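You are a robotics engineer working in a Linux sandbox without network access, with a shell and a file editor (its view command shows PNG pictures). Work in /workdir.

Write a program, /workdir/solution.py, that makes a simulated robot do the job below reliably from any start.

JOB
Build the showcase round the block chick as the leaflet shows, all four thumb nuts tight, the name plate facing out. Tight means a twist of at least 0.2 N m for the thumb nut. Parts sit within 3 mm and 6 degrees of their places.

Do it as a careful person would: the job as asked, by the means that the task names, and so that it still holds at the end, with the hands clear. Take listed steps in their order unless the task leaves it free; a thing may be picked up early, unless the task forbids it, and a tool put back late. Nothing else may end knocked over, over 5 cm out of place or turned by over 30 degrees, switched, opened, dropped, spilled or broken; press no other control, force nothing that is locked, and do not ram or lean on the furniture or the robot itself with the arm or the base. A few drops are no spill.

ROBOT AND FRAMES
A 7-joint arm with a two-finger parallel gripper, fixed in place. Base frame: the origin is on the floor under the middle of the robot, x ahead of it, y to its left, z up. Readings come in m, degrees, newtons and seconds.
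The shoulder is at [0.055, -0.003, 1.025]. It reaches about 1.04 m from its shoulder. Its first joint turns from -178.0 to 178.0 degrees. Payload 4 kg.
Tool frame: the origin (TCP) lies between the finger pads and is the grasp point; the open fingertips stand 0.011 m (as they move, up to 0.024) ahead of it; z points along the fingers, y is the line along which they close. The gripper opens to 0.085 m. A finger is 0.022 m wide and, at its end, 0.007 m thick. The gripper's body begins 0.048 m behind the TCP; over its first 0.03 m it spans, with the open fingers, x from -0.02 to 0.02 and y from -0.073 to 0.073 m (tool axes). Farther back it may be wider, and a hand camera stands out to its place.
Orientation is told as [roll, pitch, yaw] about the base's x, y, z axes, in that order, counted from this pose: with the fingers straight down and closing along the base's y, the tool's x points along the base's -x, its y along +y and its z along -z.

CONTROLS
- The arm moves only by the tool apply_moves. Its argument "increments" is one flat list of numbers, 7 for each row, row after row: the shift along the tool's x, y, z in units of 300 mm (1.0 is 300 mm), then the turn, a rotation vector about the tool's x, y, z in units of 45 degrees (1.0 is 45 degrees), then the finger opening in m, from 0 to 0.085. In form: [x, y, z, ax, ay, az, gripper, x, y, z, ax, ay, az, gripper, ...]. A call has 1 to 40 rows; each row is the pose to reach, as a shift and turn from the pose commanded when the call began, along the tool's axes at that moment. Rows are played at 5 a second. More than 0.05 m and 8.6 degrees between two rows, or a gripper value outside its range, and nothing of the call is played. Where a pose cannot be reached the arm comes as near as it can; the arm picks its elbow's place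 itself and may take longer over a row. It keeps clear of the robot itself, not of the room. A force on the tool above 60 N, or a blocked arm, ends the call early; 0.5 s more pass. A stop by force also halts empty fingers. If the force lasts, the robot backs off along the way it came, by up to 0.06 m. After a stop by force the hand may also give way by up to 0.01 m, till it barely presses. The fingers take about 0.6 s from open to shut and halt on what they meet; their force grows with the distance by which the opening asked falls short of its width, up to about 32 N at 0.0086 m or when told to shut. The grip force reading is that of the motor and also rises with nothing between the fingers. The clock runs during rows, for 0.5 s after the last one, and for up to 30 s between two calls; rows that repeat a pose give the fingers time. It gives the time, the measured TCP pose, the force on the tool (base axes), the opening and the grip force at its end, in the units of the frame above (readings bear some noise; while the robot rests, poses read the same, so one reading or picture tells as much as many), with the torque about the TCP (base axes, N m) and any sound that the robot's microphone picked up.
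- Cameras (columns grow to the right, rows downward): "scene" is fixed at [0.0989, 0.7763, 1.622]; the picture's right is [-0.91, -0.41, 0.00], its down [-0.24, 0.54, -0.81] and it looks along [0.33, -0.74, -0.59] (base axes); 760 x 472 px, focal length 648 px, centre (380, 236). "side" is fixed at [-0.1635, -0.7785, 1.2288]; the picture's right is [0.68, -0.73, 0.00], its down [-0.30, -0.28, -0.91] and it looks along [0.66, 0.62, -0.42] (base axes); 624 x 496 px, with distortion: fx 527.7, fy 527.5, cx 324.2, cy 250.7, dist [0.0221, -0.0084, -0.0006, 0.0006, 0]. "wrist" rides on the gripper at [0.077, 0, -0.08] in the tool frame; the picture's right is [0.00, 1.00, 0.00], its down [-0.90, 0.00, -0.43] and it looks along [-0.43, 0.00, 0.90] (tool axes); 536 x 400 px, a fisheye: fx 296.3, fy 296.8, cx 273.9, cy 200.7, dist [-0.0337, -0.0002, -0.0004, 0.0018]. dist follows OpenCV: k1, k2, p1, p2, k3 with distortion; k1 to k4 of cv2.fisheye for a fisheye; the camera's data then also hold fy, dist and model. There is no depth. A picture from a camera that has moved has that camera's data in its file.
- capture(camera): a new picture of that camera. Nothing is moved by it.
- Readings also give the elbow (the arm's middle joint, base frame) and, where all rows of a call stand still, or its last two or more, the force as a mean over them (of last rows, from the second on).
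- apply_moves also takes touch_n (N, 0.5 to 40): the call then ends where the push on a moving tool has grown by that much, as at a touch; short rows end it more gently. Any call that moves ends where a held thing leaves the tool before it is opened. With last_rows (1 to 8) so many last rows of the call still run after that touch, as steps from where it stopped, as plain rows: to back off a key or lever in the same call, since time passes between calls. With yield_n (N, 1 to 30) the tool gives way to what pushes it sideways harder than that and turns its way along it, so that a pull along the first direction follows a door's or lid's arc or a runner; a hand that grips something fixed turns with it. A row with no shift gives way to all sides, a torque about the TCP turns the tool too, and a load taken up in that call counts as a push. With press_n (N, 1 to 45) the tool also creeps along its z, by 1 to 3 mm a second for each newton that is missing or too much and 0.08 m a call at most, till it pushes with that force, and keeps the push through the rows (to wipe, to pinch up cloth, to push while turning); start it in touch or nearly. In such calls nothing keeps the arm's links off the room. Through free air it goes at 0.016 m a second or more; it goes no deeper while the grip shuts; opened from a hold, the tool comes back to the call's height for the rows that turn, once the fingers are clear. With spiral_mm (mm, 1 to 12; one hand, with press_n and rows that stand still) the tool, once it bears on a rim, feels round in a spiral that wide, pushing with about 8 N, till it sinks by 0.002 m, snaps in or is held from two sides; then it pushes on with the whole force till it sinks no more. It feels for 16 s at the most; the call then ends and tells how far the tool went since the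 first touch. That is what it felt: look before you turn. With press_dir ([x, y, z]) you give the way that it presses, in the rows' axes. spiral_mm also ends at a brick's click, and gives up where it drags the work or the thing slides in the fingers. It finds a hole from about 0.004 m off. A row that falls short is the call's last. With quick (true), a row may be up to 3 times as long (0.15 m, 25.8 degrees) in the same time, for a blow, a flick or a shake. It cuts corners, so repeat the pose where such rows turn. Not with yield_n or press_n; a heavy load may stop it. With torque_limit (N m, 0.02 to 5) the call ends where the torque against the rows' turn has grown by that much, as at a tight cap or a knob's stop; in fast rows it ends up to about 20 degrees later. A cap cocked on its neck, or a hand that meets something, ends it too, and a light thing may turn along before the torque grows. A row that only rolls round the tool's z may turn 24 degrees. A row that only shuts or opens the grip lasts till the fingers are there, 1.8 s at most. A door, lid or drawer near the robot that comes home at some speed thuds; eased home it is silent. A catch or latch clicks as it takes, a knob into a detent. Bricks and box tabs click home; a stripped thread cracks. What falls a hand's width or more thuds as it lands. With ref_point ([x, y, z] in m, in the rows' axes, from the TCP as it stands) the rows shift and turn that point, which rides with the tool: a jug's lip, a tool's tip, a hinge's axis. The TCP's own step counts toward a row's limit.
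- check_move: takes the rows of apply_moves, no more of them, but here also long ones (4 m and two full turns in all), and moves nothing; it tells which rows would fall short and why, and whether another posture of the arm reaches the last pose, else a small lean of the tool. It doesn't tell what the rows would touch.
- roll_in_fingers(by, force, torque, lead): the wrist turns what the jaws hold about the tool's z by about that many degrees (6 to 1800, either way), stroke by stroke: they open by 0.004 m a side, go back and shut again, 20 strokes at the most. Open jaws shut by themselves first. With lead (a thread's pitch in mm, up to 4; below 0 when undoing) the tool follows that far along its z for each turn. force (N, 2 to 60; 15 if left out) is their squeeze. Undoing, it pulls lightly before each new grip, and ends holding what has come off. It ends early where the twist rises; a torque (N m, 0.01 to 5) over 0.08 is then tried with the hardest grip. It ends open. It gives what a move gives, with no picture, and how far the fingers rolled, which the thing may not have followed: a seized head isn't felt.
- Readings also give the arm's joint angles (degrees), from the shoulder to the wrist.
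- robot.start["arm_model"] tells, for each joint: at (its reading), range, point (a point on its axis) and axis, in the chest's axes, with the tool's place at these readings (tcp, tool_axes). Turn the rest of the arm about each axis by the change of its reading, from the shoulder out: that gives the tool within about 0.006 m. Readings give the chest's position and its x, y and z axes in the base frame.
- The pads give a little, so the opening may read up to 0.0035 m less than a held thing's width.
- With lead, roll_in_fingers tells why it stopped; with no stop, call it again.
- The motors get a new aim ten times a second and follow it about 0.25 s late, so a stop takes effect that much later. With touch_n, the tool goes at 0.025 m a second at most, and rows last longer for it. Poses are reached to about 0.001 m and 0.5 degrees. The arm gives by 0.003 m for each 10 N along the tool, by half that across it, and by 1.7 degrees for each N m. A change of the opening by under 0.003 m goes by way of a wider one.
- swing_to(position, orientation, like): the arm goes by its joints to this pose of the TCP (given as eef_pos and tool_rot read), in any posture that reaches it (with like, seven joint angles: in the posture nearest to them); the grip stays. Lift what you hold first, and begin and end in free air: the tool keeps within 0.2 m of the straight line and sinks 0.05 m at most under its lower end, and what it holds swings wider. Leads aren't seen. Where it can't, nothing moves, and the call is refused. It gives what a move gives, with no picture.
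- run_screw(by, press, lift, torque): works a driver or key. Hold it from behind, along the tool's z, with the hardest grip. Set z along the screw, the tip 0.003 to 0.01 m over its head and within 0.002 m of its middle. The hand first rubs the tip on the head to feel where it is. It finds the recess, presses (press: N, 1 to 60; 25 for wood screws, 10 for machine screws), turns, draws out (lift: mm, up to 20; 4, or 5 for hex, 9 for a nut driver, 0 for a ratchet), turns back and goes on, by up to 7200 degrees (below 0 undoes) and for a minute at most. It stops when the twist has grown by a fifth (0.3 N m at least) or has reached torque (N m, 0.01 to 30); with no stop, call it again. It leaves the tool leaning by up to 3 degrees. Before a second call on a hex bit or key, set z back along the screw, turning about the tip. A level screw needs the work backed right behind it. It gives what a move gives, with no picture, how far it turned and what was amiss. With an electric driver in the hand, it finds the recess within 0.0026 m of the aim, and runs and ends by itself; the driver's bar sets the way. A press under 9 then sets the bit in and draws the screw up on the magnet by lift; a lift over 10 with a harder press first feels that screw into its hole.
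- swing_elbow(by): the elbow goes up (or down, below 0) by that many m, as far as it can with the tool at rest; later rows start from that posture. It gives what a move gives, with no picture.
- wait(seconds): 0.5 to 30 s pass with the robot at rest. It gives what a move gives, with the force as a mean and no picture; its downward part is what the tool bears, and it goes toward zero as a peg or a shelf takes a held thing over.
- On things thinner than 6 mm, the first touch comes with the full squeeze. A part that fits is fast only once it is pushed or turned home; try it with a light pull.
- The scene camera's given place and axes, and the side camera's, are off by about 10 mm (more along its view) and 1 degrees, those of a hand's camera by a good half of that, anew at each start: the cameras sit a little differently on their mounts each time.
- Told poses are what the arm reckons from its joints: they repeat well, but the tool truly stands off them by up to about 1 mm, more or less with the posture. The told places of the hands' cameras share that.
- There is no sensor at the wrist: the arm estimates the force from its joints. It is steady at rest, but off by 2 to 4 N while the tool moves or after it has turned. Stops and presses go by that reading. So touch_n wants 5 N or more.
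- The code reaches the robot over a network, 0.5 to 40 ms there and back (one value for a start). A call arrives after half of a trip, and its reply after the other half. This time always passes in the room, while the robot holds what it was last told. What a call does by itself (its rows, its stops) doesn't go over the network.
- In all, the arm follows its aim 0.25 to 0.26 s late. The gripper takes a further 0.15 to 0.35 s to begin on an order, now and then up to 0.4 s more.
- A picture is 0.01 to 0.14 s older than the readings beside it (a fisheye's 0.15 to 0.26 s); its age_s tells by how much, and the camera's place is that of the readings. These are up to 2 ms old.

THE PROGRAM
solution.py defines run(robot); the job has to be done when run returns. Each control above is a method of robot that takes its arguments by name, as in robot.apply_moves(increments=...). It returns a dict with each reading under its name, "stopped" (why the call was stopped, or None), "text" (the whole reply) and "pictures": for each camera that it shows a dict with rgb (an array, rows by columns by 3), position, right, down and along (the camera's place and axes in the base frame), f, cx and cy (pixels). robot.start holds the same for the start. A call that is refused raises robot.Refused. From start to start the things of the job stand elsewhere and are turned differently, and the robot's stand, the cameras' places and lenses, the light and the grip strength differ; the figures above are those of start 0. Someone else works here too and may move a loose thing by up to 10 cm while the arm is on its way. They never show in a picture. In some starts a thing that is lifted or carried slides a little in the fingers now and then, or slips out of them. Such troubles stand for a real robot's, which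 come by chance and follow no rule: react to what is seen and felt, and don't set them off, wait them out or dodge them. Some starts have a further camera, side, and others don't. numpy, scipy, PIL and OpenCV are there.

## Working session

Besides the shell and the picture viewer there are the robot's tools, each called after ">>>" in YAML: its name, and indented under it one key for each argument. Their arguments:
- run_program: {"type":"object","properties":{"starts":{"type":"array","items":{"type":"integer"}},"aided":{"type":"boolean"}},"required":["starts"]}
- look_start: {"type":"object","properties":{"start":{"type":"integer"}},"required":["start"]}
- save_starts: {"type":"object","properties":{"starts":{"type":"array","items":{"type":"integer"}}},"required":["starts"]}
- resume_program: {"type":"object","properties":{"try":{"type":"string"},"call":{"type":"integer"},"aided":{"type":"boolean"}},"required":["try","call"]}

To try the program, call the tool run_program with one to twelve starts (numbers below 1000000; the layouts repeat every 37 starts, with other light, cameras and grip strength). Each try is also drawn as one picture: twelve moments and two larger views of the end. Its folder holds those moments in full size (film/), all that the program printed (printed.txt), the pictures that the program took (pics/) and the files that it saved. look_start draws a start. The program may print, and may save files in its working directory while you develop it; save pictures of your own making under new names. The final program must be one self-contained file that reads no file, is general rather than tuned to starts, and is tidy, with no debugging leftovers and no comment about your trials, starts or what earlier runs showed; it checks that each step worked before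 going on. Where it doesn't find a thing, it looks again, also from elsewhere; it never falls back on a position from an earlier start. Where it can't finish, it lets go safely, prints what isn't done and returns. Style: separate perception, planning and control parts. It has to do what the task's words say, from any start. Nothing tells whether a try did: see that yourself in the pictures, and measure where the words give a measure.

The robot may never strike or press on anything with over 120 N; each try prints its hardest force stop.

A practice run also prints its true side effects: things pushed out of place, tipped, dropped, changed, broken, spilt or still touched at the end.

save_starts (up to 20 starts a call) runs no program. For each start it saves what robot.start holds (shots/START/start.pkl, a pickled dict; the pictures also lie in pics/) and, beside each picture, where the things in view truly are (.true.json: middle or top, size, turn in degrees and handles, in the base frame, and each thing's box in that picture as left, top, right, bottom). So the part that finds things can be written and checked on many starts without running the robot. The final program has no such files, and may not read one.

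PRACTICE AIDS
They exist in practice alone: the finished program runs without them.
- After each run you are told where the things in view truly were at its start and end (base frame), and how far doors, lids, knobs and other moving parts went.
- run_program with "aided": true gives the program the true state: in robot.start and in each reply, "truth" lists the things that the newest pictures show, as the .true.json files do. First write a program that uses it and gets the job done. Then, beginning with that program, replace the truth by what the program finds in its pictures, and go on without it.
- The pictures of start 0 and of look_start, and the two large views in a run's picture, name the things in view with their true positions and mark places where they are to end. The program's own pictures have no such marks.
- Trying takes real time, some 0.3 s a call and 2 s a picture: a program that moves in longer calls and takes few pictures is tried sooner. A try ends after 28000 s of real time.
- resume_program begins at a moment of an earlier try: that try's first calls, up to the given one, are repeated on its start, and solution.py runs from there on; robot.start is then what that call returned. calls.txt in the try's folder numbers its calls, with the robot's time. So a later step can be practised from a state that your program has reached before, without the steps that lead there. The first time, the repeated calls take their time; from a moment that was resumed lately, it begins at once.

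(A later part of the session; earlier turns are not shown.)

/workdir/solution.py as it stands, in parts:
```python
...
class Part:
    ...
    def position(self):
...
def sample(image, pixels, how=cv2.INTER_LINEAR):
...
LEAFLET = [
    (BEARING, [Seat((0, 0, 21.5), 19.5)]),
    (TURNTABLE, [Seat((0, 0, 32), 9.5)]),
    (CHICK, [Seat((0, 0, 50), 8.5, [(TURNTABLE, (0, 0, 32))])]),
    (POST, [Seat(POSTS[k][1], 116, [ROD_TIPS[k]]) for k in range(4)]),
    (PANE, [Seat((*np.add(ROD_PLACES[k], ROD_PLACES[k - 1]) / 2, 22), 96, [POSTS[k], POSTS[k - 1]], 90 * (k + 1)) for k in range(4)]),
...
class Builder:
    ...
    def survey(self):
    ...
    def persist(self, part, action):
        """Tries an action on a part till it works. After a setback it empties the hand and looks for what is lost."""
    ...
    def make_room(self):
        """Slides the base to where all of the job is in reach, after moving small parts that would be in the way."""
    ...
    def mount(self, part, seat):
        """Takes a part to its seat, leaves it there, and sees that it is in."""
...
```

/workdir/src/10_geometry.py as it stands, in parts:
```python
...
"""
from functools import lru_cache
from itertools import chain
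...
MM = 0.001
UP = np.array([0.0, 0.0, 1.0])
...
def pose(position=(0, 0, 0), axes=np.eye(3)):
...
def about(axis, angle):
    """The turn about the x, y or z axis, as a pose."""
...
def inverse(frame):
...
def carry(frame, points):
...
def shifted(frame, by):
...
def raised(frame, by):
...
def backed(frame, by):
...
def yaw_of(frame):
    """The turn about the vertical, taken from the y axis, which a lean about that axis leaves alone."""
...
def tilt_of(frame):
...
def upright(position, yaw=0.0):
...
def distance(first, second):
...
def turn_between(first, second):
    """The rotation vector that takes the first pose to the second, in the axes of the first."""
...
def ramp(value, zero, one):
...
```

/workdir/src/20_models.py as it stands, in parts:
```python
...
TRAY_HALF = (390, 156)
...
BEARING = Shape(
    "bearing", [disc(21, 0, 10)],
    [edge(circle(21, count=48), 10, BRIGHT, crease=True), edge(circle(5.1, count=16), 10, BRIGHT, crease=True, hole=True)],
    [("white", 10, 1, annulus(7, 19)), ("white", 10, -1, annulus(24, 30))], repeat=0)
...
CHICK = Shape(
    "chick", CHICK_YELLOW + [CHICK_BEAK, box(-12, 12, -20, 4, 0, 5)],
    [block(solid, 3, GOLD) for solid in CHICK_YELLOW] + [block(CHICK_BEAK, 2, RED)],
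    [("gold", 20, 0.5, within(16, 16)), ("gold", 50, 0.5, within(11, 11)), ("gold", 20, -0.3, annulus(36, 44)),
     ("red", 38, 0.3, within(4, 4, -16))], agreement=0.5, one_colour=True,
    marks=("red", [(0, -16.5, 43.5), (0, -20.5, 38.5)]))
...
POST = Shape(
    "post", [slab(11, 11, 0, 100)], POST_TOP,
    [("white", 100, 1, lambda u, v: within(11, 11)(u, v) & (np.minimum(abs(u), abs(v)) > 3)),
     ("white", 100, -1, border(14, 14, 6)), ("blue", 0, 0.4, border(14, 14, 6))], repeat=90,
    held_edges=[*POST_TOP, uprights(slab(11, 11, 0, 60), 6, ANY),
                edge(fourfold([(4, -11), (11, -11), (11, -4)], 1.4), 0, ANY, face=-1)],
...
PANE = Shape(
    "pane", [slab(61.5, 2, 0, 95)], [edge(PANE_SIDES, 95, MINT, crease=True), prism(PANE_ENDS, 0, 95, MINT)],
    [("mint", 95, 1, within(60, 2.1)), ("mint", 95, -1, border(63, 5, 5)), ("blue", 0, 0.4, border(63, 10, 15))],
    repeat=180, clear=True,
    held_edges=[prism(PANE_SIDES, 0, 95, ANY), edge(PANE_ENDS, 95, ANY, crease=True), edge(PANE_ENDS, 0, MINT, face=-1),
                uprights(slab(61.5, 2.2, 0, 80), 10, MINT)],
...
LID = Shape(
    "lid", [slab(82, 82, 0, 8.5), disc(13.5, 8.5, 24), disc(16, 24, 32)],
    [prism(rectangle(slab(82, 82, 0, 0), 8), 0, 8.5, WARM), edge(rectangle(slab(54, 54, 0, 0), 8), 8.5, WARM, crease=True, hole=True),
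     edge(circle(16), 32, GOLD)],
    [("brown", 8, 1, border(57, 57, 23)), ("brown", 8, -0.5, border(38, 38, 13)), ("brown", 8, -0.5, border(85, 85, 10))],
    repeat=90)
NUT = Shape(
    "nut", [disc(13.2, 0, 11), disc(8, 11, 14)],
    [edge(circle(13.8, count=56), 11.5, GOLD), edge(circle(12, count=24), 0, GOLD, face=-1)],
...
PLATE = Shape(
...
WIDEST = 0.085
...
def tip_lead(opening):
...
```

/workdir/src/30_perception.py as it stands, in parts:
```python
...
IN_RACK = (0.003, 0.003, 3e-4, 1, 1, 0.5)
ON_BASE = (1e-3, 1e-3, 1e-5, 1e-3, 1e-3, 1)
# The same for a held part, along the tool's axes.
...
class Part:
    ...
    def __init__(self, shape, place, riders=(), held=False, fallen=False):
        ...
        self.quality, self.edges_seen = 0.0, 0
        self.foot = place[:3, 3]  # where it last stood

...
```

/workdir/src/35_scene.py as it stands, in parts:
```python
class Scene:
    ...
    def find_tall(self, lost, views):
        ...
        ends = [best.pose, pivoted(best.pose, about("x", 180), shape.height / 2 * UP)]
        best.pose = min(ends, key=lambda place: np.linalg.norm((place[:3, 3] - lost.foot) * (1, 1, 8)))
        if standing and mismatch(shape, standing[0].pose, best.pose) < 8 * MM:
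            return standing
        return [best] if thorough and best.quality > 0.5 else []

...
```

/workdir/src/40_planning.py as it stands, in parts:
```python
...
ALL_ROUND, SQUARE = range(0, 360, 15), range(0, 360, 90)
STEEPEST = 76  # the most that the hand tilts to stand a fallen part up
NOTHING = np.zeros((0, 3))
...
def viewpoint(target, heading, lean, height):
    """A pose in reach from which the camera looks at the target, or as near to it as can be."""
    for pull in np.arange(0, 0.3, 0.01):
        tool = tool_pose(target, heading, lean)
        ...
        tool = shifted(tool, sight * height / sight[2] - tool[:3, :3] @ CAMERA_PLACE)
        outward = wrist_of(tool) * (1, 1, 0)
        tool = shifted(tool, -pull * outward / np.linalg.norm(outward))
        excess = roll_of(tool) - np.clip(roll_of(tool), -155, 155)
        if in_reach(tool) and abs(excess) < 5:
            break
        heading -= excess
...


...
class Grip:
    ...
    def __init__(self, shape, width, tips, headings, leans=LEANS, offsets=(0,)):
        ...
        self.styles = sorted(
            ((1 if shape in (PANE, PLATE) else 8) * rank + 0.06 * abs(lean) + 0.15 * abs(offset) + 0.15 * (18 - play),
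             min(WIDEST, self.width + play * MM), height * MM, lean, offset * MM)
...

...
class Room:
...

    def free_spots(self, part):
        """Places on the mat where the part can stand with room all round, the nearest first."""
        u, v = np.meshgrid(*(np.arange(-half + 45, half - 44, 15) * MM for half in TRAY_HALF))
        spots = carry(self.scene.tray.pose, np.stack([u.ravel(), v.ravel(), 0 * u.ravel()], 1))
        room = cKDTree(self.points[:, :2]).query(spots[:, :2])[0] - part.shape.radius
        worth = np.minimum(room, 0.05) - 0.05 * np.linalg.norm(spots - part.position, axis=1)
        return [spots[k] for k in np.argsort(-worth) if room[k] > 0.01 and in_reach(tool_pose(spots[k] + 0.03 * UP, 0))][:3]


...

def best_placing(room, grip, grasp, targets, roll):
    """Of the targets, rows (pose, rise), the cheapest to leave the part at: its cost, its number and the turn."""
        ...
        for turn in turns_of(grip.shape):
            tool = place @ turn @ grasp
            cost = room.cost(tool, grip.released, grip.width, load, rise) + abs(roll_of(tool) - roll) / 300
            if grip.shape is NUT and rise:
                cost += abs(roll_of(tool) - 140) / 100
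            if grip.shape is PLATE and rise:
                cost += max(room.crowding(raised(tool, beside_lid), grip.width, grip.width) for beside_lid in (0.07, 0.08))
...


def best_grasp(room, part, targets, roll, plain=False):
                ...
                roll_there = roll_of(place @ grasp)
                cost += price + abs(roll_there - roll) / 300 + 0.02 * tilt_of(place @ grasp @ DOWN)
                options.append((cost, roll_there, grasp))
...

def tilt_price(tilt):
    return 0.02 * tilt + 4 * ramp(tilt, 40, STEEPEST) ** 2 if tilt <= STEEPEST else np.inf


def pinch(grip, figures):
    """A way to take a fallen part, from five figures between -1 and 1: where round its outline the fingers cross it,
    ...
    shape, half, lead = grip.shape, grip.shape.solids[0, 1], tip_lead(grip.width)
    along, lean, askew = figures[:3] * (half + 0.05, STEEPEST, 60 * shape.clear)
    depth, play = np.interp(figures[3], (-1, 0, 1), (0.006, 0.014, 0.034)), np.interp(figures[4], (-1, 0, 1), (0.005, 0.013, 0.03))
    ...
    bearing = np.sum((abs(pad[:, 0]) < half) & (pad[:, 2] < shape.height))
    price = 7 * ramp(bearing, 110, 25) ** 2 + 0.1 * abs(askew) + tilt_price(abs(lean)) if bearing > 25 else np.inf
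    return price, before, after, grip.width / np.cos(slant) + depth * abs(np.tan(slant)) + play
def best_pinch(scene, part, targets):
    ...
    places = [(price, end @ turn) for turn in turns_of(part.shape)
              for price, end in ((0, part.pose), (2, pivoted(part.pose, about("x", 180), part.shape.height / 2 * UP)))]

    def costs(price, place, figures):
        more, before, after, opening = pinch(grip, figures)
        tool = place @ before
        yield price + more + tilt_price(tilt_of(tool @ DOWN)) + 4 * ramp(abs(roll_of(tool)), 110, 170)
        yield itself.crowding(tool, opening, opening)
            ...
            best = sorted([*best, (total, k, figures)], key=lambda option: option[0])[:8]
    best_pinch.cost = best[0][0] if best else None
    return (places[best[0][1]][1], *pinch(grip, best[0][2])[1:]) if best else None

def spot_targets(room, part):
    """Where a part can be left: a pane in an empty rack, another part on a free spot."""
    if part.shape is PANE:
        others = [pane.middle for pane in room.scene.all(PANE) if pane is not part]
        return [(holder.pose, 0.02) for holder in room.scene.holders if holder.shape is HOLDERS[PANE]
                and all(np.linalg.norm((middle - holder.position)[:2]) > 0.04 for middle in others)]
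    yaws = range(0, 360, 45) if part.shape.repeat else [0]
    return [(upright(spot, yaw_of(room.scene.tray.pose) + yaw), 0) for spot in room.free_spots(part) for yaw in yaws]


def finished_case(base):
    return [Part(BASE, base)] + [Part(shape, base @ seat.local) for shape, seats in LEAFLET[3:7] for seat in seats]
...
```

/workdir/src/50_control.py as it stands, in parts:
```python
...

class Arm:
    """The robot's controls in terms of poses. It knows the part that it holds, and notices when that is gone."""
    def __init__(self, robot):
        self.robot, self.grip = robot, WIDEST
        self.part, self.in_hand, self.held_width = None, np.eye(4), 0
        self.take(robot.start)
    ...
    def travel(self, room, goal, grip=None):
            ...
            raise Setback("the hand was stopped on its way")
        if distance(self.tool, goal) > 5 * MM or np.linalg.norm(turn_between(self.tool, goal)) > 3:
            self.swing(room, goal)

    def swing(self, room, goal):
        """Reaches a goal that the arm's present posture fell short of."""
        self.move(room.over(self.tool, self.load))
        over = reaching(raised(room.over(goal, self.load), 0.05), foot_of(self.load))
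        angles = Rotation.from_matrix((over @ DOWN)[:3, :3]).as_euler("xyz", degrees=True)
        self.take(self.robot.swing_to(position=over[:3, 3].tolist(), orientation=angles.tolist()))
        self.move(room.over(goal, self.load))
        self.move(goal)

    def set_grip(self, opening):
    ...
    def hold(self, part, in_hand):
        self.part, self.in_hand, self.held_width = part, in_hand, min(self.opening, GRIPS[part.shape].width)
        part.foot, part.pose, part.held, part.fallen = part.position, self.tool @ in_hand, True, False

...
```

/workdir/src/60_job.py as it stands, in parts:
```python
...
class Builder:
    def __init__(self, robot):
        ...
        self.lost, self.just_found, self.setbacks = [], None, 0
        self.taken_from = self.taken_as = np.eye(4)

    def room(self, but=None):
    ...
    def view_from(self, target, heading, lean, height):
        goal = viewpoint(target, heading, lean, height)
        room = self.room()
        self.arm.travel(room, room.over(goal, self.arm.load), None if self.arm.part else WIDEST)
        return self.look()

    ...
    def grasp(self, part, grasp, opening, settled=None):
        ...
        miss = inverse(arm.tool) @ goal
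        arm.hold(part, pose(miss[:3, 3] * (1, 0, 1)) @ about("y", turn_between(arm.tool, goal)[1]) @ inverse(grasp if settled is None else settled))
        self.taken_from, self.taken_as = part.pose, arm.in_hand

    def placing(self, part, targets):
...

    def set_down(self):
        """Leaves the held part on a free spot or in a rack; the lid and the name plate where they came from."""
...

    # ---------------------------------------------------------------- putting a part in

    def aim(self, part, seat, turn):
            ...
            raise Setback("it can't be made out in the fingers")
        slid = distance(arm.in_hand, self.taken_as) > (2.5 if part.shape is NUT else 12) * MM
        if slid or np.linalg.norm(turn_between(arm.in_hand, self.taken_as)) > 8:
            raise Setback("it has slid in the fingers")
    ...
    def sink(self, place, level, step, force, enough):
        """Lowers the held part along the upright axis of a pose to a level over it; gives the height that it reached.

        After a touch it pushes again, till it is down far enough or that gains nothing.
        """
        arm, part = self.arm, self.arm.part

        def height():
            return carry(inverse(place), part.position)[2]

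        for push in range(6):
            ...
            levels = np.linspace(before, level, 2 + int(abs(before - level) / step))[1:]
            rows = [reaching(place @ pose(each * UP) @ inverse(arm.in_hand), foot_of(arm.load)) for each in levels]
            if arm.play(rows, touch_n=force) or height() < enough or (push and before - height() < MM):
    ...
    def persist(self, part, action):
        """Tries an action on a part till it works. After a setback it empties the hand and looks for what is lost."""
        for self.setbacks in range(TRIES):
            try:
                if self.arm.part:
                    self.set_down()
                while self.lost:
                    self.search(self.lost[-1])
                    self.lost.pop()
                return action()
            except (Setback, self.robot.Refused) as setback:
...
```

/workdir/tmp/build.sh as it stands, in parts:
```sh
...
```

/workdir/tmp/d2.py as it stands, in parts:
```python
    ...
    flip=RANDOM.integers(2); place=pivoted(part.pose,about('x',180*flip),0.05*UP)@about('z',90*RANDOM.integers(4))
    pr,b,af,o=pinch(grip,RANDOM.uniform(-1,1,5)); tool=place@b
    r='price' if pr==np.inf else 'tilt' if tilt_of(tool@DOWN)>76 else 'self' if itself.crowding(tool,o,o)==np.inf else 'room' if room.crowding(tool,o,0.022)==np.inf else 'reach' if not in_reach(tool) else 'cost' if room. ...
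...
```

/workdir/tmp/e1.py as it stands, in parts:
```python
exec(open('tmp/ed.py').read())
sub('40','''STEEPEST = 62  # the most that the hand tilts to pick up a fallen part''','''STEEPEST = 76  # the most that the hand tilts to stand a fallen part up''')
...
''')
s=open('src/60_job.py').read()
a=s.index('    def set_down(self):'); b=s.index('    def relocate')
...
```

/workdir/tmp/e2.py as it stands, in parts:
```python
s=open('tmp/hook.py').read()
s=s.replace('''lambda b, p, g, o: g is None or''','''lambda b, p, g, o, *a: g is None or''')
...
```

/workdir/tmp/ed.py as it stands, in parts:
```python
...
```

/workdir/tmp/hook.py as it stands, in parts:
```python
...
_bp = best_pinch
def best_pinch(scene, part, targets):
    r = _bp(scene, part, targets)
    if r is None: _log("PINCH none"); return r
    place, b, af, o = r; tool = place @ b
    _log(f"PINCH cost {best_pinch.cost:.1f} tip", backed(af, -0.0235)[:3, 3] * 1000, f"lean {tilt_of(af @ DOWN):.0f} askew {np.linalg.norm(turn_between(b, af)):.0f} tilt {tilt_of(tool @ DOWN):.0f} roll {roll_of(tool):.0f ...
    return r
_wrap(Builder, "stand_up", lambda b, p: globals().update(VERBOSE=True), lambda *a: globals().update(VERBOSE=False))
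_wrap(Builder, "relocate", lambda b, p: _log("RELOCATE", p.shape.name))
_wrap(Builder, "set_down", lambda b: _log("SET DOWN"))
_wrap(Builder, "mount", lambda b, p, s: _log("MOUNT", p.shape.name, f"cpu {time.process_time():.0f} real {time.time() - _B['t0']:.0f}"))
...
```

View /workdir/tmp/m.png

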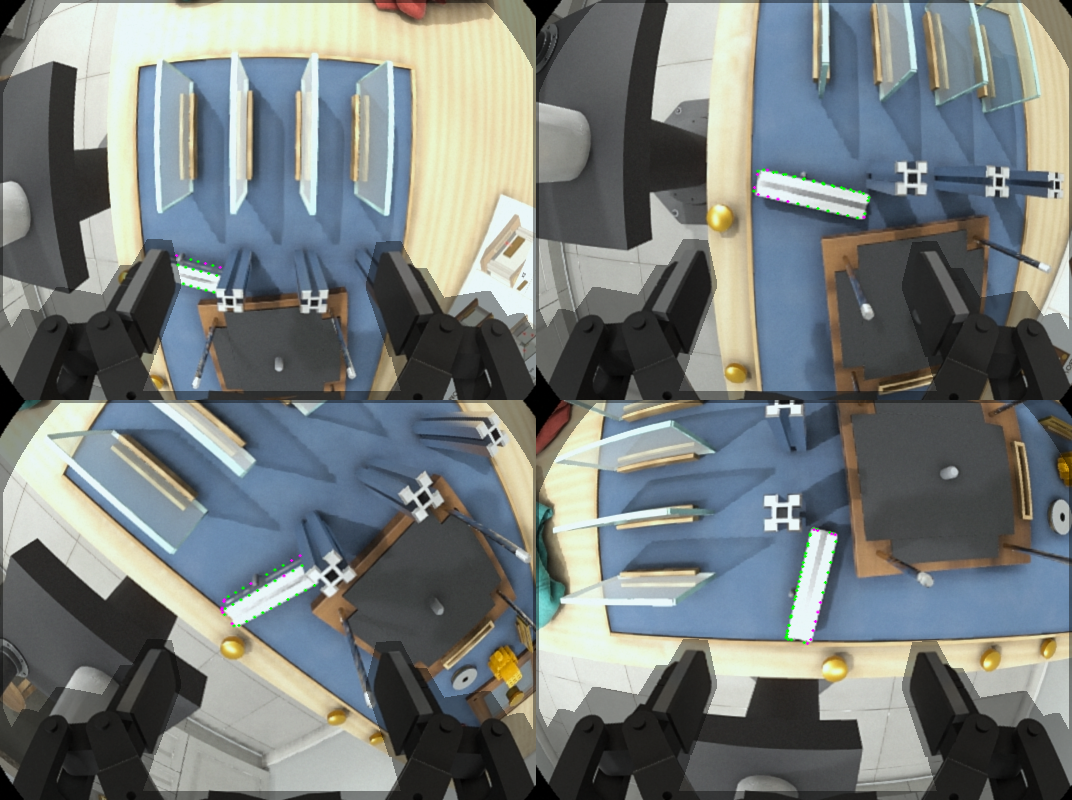

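```bash
cd /workdir; cp -r src tmp/src_v3; cat > tmp/e3.py <<'E'
exec(open('tmp/ed.py').read())
# --- viewpoint
sub('40','''        outward = wrist_of(tool) * (1, 1, 0)
        tool = shifted(tool, -pull * outward / np.linalg.norm(outward))
        excess = roll_of(tool) - np.clip(roll_of(tool), -155, 155)
        if in_reach(tool) and abs(excess) < 5:
''','''        outward = (target - SHOULDER) * (1, 1, 0) / np.linalg.norm((target - SHOULDER)[:2])
        tool = shifted(tool, pull * outward * (1 if wrist_of(tool) @ outward < 0.45 else -1))
        excess = roll_of(tool) - np.clip(roll_of(tool), -155, 155)
        if in_reach(tool) and wrist_of(tool) @ outward > NEAREST and abs(excess) < 5:
''')
sub('40',"    for pull in np.arange(0, 0.3, 0.01):","    for pull in np.arange(0, 0.4, 0.01):")
# --- spots
sub('40','''    def free_spots(self, part):
        """Places on the mat where the part can stand with room all round, the nearest first."""
        u, v = np.meshgrid(*(np.arange(-half + 45, half - 44, 15) * MM for half in TRAY_HALF))
        spots = carry(self.scene.tray.pose, np.stack([u.ravel(), v.ravel(), 0 * u.ravel()], 1))
        room = cKDTree(self.points[:, :2]).query(spots[:, :2])[0] - part.shape.radius
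        worth = np.minimum(room, 0.05) - 0.05 * np.linalg.norm(spots - part.position, axis=1)
        return [spots[k] for k in np.argsort(-worth) if room[k] > 0.01 and in_reach(tool_pose(spots[k] + 0.03 * UP, 0))][:3]
''','''    def free_spots(self, part, yaw=0, length=0):
        """Three places on the mat where the part has room all round; a long one is to stretch that far along the yaw."""
        u, v = np.meshgrid(*(np.arange(-half + 45, half - 44, 15) * MM for half in TRAY_HALF))
        spots = carry(self.scene.tray.pose, np.stack([u.ravel(), v.ravel(), 0 * u.ravel()], 1))
        line = np.linspace(-0.5, 0.5, 9)[:, None] * length * about("z", yaw)[:2, 0]
        room = cKDTree(self.points[:, :2]).query(spots[:, None, :2] + line)[0].min(1)
        room -= part.shape.solids[0, 3] if length else part.shape.radius
        worth = np.minimum(room, 0.05) - 0.05 * np.linalg.norm(spots - part.position, axis=1)
        chosen, apart = [], 0.07 if part.shape in (POST, PANE) else 0
        for k in np.argsort(-worth):
            if len(chosen) < 3 and room[k] > 0.01 and all(np.linalg.norm(spots[k] - spot) > apart for spot in chosen):
                chosen += [spots[k]] * bool(in_reach(tool_pose(spots[k] + 0.03 * UP, 0)))
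        return chosen
''')
sub('40','''    """Where a part can be left: a pane in an empty rack, another part on a free spot."""
    if part.shape is PANE:
        others = [pane.middle for pane in room.scene.all(PANE) if pane is not part]
        return [(holder.pose, 0.02) for holder in room.scene.holders if holder.shape is HOLDERS[PANE]
                and all(np.linalg.norm((middle - holder.position)[:2]) > 0.04 for middle in others)]
    yaws = range(0, 360, 45) if part.shape.repeat else [0]
    return [(upright(spot, yaw_of(room.scene.tray.pose) + yaw), 0) for spot in room.free_spots(part) for yaw in yaws]
''','''    """Free places at which a part can stand."""
    yaws = yaw_of(room.scene.tray.pose) + np.arange(0, part.shape.repeat or 1, 45)
    length = 2 * part.shape.radius * (part.shape is PANE)
    return [(upright(spot, yaw), 0) for yaw in yaws for spot in room.free_spots(part, yaw, length)]


def lying_targets(room, post):
    """Free places at which a post can lie along the tray."""
    yaw, lying = yaw_of(room.scene.tray.pose), pose((0, 0, POST.solids[0, 1]))
    return [(upright(spot, yaw) @ lying @ about("y", side) @ pose(-POST.height / 2 * UP), 0)
            for spot in room.free_spots(post, yaw, POST.height) for side in (90, -90)]
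''')
sub('40','''            tool = place @ turn @ grasp
            cost = room.cost(tool, grip.released, grip.width, load, rise) + abs(roll_of(tool) - roll) / 300
''','''            tool = place @ turn @ grasp
            cost = tilt_price(tool) + abs(roll_of(tool) - roll) / 300
            if cost < best[0]:
                cost += room.cost(tool, grip.released, grip.width, load, rise)
''')
sub('40','''def tilt_price(tilt):
    return 0.02 * tilt + 4 * ramp(tilt, 40, STEEPEST) ** 2 if tilt <= STEEPEST else np.inf


''','')
sub('40','''def best_placing(room''','''def tilt_price(tool):
    tilt = tilt_of(tool @ DOWN)
    return 0.02 * tilt + 4 * ramp(tilt, 40, STEEPEST) ** 2 if tilt <= STEEPEST else np.inf


def best_placing(room''')
sub('40',"0.06 * abs(lean)","0.04 * abs(lean)")
sub('40',"cost += price + abs(roll_there - roll) / 300 + 0.02 * tilt_of(place @ grasp @ DOWN)","cost += price + abs(roll_there - roll) / 300 + tilt_price(place @ grasp)")
sub('40',"def pinch(grip, figures):","def pinch(grip, figures, steepest):")
sub('40',"(half + 0.05, STEEPEST, 60 * shape.clear)","(half + 0.05, steepest, 60 * shape.clear)")
sub('40'," + 0.1 * abs(askew) + tilt_price(abs(lean)) if"," + 0.1 * abs(askew) if")
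sub('40','''def best_pinch(scene, part, targets):
    """The cheapest way found to stand a fallen part up at one of the targets:''','''def best_pinch(scene, part, targets, steepest=STEEPEST):
    """The cheapest way found to take a fallen part to one of the targets:''')
sub('40',"((0, part.pose), (2, pivoted","((0, part.pose), (3, pivoted")
sub('40',"more, before, after, opening = pinch(grip, figures)","more, before, after, opening = pinch(grip, figures, steepest)")
sub('40',"tilt_price(tilt_of(tool @ DOWN))","tilt_price(tool)")
sub('40',"*pinch(grip, best[0][2])[1:])","*pinch(grip, best[0][2], steepest)[1:])")
sub('40',"    best_pinch.cost = best[0][0] if best else None\n","")
sub('40','''def finished_case(base):''','''def way_to_top(place, start, goal):
    """Tool poses by which slack fingers get from one grasp of a standing pane to another: first up, then along its top."""
    lead = tip_lead(GRIPS[PANE].width)
    first, last = (inverse(place) @ backed(tool, -lead) for tool in (start, goal))
    corner = pose((np.clip(first[0, 3], -0.04, 0.04), 0, last[2, 3]), first[:3, :3])
    return [backed(place @ tips, lead) for tips in steps(first, corner, 0.012) + steps(corner, last, 0.012, 6)]


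def finished_case(base):''')
sub('40',"STEEPEST = 76  # the most that the hand tilts to stand a fallen part up","STEEPEST = 76  # the most that the hand tilts")
# --- control
sub('50','''class Arm:''','''class OutOfReach(Setback):
    """The arm doesn't get to a pose."""


class Arm:''')
sub('50','''        if distance(self.tool, goal) > 5 * MM or np.linalg.norm(turn_between(self.tool, goal)) > 3:
            self.swing(room, goal)

    def swing(self, room, goal):
        """Reaches a goal that the arm's present posture fell short of."""
''','''        wrist_flipped = abs(self.reply["joint angles"][4]) > 110 and tilt_of(goal @ DOWN) < 35
        if wrist_flipped or not self.is_at(goal):
            self.swing(room, goal)
        if not self.is_at(goal):
            raise OutOfReach("the arm doesn't get there")

    def is_at(self, goal):
        return distance(self.tool, goal) < 5 * MM and np.linalg.norm(turn_between(self.tool, goal)) < 3

    def swing(self, room, goal):
        """Goes to a goal by way of the arm's usual posture, if there is a way."""
''')
sub('50','''        self.take(self.robot.swing_to(position=over[:3, 3].tolist(), orientation=angles.tolist()))
        self.move(room.over(goal, self.load))
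        self.move(goal)
''','''        usual = [float(azimuth_of(over)), 30, 0, 90, 0, 60, float(np.clip(roll_of(over), -170, 170))]
        with suppress(self.robot.Refused):
            self.take(self.robot.swing_to(position=over[:3, 3].tolist(), orientation=angles.tolist(), like=usual))
            self.move(room.over(goal, self.load))
            self.move(goal)
''')
sub('10',"from functools import lru_cache","from contextlib import suppress\nfrom functools import lru_cache")
# --- scene
sub('35','''        best.pose = min(ends, key=lambda place: np.linalg.norm((place[:3, 3] - lost.foot) * (1, 1, 8)))
        if standing and mismatch(shape, standing[0].pose, best.pose) < 8 * MM:
''','''        weights = (1, 1, 8 if abs(best.pose[2, 2]) > 0.5 else 0)
        best.pose = min(ends, key=lambda place: np.linalg.norm((place[:3, 3] - lost.foot) * weights))
        if standing and best.quality > 0.4 and mismatch(shape, standing[0].pose, best.pose) < 8 * MM:
''')
s=open('src/35_scene.py').read()+'''

def see_between_fingers(pane, view, others):
    """The pose of a pane that stands on the mat between the fingers, somewhere along its length."""
    trials = [pane.at(pane.pose @ pose((x * MM, 0, 0))) for x in range(-28, 29, 4)]
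    for trial in trials:
        fit([trial], [view], others, ON_EDGE, axes=pane.pose[:3, :3])
    edges_due = np.median([trial.edges_seen for trial in trials])
    return max(trials, key=lambda trial: trial.merit(edges_due) - 0.002 * distance(trial.pose, pane.pose) / MM).pose
'''
open('src/35_scene.py','w').write(s)
sub('30',"ON_BASE = ","ON_EDGE = (0.003, 5e-4, 3e-4, 0.5, 0.05, 0.5)\nON_BASE = ")
# --- job
sub('60','''        goal = viewpoint(target, heading, lean, height)
        room = self.room()
        self.arm.travel(room, room.over(goal, self.arm.load), None if self.arm.part else WIDEST)
''','''        arm, room = self.arm, self.room()
        with suppress(OutOfReach):
            arm.travel(room, room.over(viewpoint(target, heading, lean, height), arm.load), None if arm.part else WIDEST)
''')
sub('60','''        arm.hold(part, pose(miss[:3, 3] * (1, 0, 1)) @ about("y", turn_between(arm.tool, goal)[1]) @ inverse(grasp if settled is None else settled))
        self.taken_from, self.taken_as = part.pose, arm.in_hand
''','''        miss = pose(miss[:3, 3] * (1, 0, 1)) @ about("y", turn_between(arm.tool, goal)[1])
        part.home = part.home if part.fallen else part.pose
        arm.hold(part, miss @ inverse(grasp if settled is None else settled))
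''')
sub('60','''        self.taken_from = self.taken_as = np.eye(4)
''','')
sub('30',"        self.foot = place[:3, 3]  # where it last stood","        self.home = place  # where it last stood")
sub('35',"lost.foot","lost.home[:3, 3]")
sub('50',"part.foot, part.pose, part.held, part.fallen = part.position, self.tool @ in_hand, True, False","self.taken_as, part.pose, part.held, part.fallen = in_hand, self.tool @ in_hand, True, False")
sub('50',"self.part, self.in_hand, self.held_width = None, np.eye(4), 0","self.part, self.held_width = None, 0\n        self.in_hand = self.taken_as = np.eye(4)  # the part's pose in the tool frame, now and when it was taken")
sub('60','''distance(arm.in_hand, self.taken_as) >''','''distance(arm.in_hand, arm.taken_as) >''')
sub('60','''turn_between(arm.in_hand, self.taken_as)''','''turn_between(arm.in_hand, arm.taken_as)''')
s=open('src/60_job.py').read(); a=s.index('    def set_down(self):'); b=s.index('    # ---------------------------------------------------------------- putting a part in')
s=s[:a]+'''    def hover(self, targets):
        """Carries the held part over the best of the targets, and gives the pose at which it is to be left."""
        arm, part = self.arm, self.arm.part
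        _, number, turn = self.placing(part, targets)
        place = part.home if turn is None else targets[number][0] @ turn
        for _ in range(3):
            arm.travel(self.room(part), raised(place, 0.045) @ inverse(arm.in_hand))
            before = part.pose
            if not arm.look_at_load(self.look()) or mismatch(part.shape, before, part.pose) < 6 * MM:
                break
        return place

    def set_down(self, targets=None):
        """Leaves the held part on a free spot; a pane, the lid and the name plate where they came from."""
        arm, part = self.arm, self.arm.part
        place = self.hover([] if part.shape in (PANE, LID, PLATE) else targets or self.spots(part))
        rack = HOLDERS[part.shape].height if part.shape in (PANE, PLATE) else np.inf
        for probe in RACK_PROBES:
            if self.sink(place @ pose((0, probe * MM, 0)), -1.5 * MM, 3 * MM, 6, 4 * MM) < 0.6 * rack:
                arm.release(GRIPS[part.shape].released)
                part.pose, part.fallen = place, tilt_of(place) > 45
                return
            arm.move(raised(arm.command, 0.012))
        raise Setback("it doesn't go into the rack")

    def regrip(self, pane, target):
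        """Stands the held pane on the mat, where slack fingers keep it upright, and takes it anew by the middle of its top."""
        arm, slack = self.arm, GRIPS[PANE].width + 5 * MM
        place = self.hover(self.spots(pane))
        spare = carry(place @ inverse(arm.in_hand), hand_corners(0, 0))[..., 2].min() - place[2, 3] - 3 * MM
        self.sink(place, -np.clip(spare, 1.5 * MM, 0.045), 3 * MM, 12, -np.inf)
        for _ in range(3):
            pane.pose = place
            grasp = best_grasp(self.room(pane), pane, target, arm.roll)[1]
            if grasp is None:
                raise Setback("there is no room to grasp it")
            if (place @ grasp)[:3, 1] @ arm.tool[:3, 1] < 0:
                grasp = about("z", 180) @ grasp
            arm.let_be()
            arm.set_grip(slack)
            arrived = arm.play(way_to_top(place, arm.command, place @ grasp) + [place @ grasp])
            arm.set_grip(0.0)
            if not arrived or arm.opening < GRIPS[PANE].width / 2:
                arm.release(GRIPS[PANE].released)
                raise Setback("it got out from between the fingers")
            arm.hold(pane, inverse(arm.tool) @ place)
            before, place = place, see_between_fingers(pane, self.look(), self.scene.without(pane))
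            arm.hold(pane, inverse(arm.tool) @ place)
            if distance(before, place) < 5 * MM:
                break

    def pick_up(self, part):
        """Pinches a fallen post or pane where the fingers can get at it, and lifts it gently.

        Gives the places that it can be taken to: upright ones, or for a post that can't be stood up at once, lying ones.
        """
        arm, targets = self.arm, self.spots(part)
        plan = best_pinch(self.scene, part, targets)
        if plan is None and part.shape is POST:
            targets = lying_targets(self.room(part), part)
            plan = best_pinch(self.scene, part, targets, 120)
        if plan is None:
            raise Setback("it lies where the fingers can't get at it")
        part.pose, before, after, opening = plan
        inward = (part.middle - (part.pose @ before)[:3, 3]) * (1, 1, 0)
        self.grasp(part, before, opening, after)
        askew = np.linalg.norm(turn_between(before, after))
        arm.move(shifted(arm.command, 0.07 * UP + inward / np.linalg.norm(inward) * askew * 0.5 * MM), 0.007)
        return targets

    def relocate(self, part):
        self.grasp(part, *best_grasp(self.room(part), part, self.spots(part), self.arm.roll)[1:])
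        self.set_down()

    def fetch(self, part, seat):
        """Takes the part for its seat. A fallen one is first stood up, a small one that lies awkwardly moved to a free spot."""
        scene = self.scene
        target = [(scene.base.pose @ seat.local, seat.depth + 5 * MM)]
        for _ in range(4):
            if part.fallen:
                targets = self.pick_up(part)
                if part.shape is not PANE:
                    self.set_down(targets)
                    continue
            if part.held:
                return self.regrip(part, target)
            cost, grasp, opening = best_grasp(self.room(part), part, target, self.arm.roll, plain=part.shape is NUT)
            steady = tilt_of(part.pose) < 4 and not scene.on_rim(part)
            if part.shape not in (NUT, BEARING, CHICK) or (steady and cost < 6):
                return self.grasp(part, grasp, opening)
            self.relocate(part)
        raise Setback("there is no room to grasp it")

'''+s[b:]
open('src/60_job.py','w').write(s)
sub('60','''        """Lowers the held part along the upright axis of a pose to a level over it; gives the height that it reached.

        After a touch it pushes again, till it is down far enough or that gains nothing.
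        """
        arm, part = self.arm, self.arm.part

        def height():
            return carry(inverse(place), part.position)[2]
''','''        """Lowers the held part towards a pose, to a level over it; gives the height that it reached.

        After a touch it pushes again, till it is down far enough or that gains nothing.
        """
        arm, part, up = self.arm, self.arm.part, place[:3, 2] if tilt_of(place) < 45 else UP

        def height():
            return (part.position - place[:3, 3]) @ up
''')
sub('60',"reaching(place @ pose(each * UP) @ inverse(arm.in_hand)","reaching(shifted(place, each * up) @ inverse(arm.in_hand)")
sub('60','''        """Tries an action on a part till it works. After a setback it empties the hand and looks for what is lost."""
        for self.setbacks in range(TRIES):
            try:
                if self.arm.part:
                    self.set_down()
                while self.lost:
                    self.search(self.lost[-1])
                    self.lost.pop()
''','''        """Tries an action on a part till it works. After a setback it sets down what it can, and looks for what is lost."""
        for self.setbacks in range(TRIES):
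            try:
                if self.arm.part and self.arm.part.shape is not PANE:
                    self.set_down()
                while self.lost:
                    if not self.lost[-1].held:
                        self.search(self.lost[-1])
                    self.lost.pop()
''')
# hook
s=open('tmp/hook.py').read()
s=s.replace('''def best_pinch(scene, part, targets):
    r = _bp(scene, part, targets)''','''def best_pinch(scene, part, targets, *a):
    r = _bp(scene, part, targets, *a)''').replace('cost {best_pinch.cost:.1f} ','')
s=s.replace('''_wrap(Builder, "stand_up", lambda b, p: globals().update(VERBOSE=True), lambda *a: globals().update(VERBOSE=False))''','''for _name in ("pick_up", "regrip"): _wrap(Builder, _name, lambda b, *a, _name=_name: (globals().update(VERBOSE=True), _log(_name.upper())), lambda *a: globals().update(VERBOSE=False))
_sbf = see_between_fingers
def see_between_fingers(part, view, *a):
    _last.clear(); r = _sbf(part, view, *a)
    _log(f"  v{_n[0]} between", _q(r), "d", carry(inverse(part.pose), r[:3, 3]) * 1000, _true(part.at(r))); return r''')
s=s.replace('''_wrap(Builder, "set_down", lambda b: _log("SET DOWN"))''','''_wrap(Builder, "set_down", lambda b, *a: _log("SET DOWN"))
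_wrap(Builder, "hover", after=lambda b, r, c, *a: _log("   hover", _p(r), "tool tilt", round(tilt_of(b.arm.tool @ DOWN)), "J", np.round(b.arm.reply["joint angles"]).astype(int)))''')
open('tmp/hook.py','w').write(s)
E
python3 tmp/e3.py; sed -i 's/cost {best_pinch.cost:.1f} //' tmp/c1.py; cat >> tmp/d2.py <<'E'
t0=time.time(); print(best_pinch(sc,part,targets), time.time()-t0)
T=lying_targets(room,part); r=best_pinch(sc,part,T,120); print(time.time()-t0)
place,b,af,o=r; print(tilt_of(place@b@DOWN),tilt_of(af@DOWN),backed(af,-0.0235)[:3,3],o); c,n,turn=best_placing(room,grip,af,T,0); print(c,T[n][0]@turn)
part.pose=T[n][0]@turn; r=best_pinch(sc,part,spot_targets(room,part)); place,b,af,o=r; print(tilt_of(place@b@DOWN),tilt_of(af@DOWN),backed(af,-0.0235)[:3,3],o,time.time()-t0)
E
sed -i 's/pinch(grip,RANDOM.uniform(-1,1,5))/pinch(grip,RANDOM.uniform(-1,1,5),120)/' tmp/d2.py
OMP_NUM_THREADS=1 python3 tmp/d2.py | tail -12;  OMP_NUM_THREADS=1 python3 tmp/c1.py 0,1,2,3,a,b,c,5,7,8,9
```

```text
nut [288.51 -85.95 741.02]
post [328.48 -50.23 760.85]
6 [array([ 0.38, -0.35,  0.75])]
[((np.int64(0), 'ok'), 14), ((np.int64(0), 'price'), 86), ((np.int64(0), 'reach'), 12), ((np.int64(0), 'room'), 130), ((np.int64(0), 'self'), 497), ((np.int64(0), 'tilt'), 2274), ((np.int64(1), 'ok'), 16), ((np.int64(1), 'price'), 86), ((np.int64(1), 'reach'), 46), ((np.int64(1), 'room'), 96), ((np.int64(1), 'self'), 498), ((np.int64(1), 'tilt'), 2245)]
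None 2.264496088027954
10.083099365234375
11.223307176270243 101.0162164636668 [-0.01  0.    0.06] 0.0361159761042437
0.3818395294091189 [[ 0.   -1.    0.    0.36]
 [ 0.   -0.   -1.   -0.27]
 [ 1.    0.    0.    0.76]
 [ 0.    0.    0.    1.  ]]
41.301973507438284 48.69802649256172 [-0.    0.    0.05] 0.04923911936895079 22.986450910568237
0 tip [52.02  0.   34.37] lean 42 askew 0 tilt 55 roll 132 open 17 area 320 flip False 14s
1 tip [-49.02   0.    36.62] lean 56 askew 10 tilt 58 roll 28 open 23 area 336 flip False 39s
2 tip [ 0.94  0.   69.53] lean 0 askew 2 tilt 53 roll 102 open 33 area 572 flip False 7s
3 tip [61.52  0.   56.82] lean 0 askew 0 tilt 31 roll 89 open 31 area 412 flip False 4s
a tip [44.86  0.   83.22] lean 26 askew 60 tilt 30 roll -83 open 33 area 296 flip False 8s
b tip [-61.46   0.    75.94] lean 0 askew 60 tilt 23 roll 71 open 41 area 220 flip True 4s
c tip [-47.58   0.    74.84] lean 72 askew 60 tilt 29 roll -147 open 43 area 324 flip False 15s
5 tip [ 1.55  0.   40.68] lean 29 askew 0 tilt 1 roll -5 open 48 area 432 flip False 17s
7 tip [ 4.71  0.   79.4 ] lean 30 askew 0 tilt 39 roll 110 open 37 area 440 flip False 12s
8 tip [17.29  0.   86.64] lean 69 askew 0 tilt 18 roll -1 open 42 area 408 flip False 20s
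9 tip [ 2.9   0.   58.97] lean 61 askew 0 tilt 29 roll -29 open 51 area 352 flip False 12s
```

```bash
cd /workdir; cat > tmp/x_drop.py <<'E'


# ---- experiment: topple things on purpose and rescue them
import random
SETBACKS, LIMIT = 10, 850
def _dbuild(self):
    self.survey(); sc, arm = self.scene, self.arm
    rnd = random.Random(int(abs(sc.base.position[0] * 1e6)))
    seats = dict(LEAFLET)
    def nearest(shape): return min(sc.all(shape), key=lambda p: np.linalg.norm(p.position - SHOULDER))
    def topple(part, seat):
        self.fetch(part, seat)
        arm.move(raised(arm.command, rnd.uniform(0.025, 0.07)), 0.01)
        a = rnd.choice([0, 180]) if part.shape is PANE else rnd.uniform(0, 360)
        fr = upright(part.middle, yaw_of(part.pose) + a)
        arm.move(fr @ pose((0, -0.002, 0)) @ about("x", rnd.uniform(3, 9) if part.shape is PANE else rnd.uniform(10, 22)) @ inverse(fr) @ arm.command)
        _log("DROP", part.shape.name, a)
        arm.release(0.06)
        self.lost.append(part)
    self.make_room()
    drops = {POST: rnd.sample(range(4), 1), PANE: rnd.sample(range(4), 2)}
    for shape in (POST, PANE):
        for k, seat in enumerate(seats[shape]):
            part = nearest(shape)
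            if k in drops[shape]: self.persist(part, lambda: topple(part, seat))
            self.persist(part, lambda: self.mount(part, seat))
            self.done.append(seat)
Builder.build = _dbuild
E
tmp/build.sh tmp/x_drop.py; python3 -m pyflakes solution.py 2>&1 | head
```

```text
2139 solution.py
python3.13: No module named pyflakes
```

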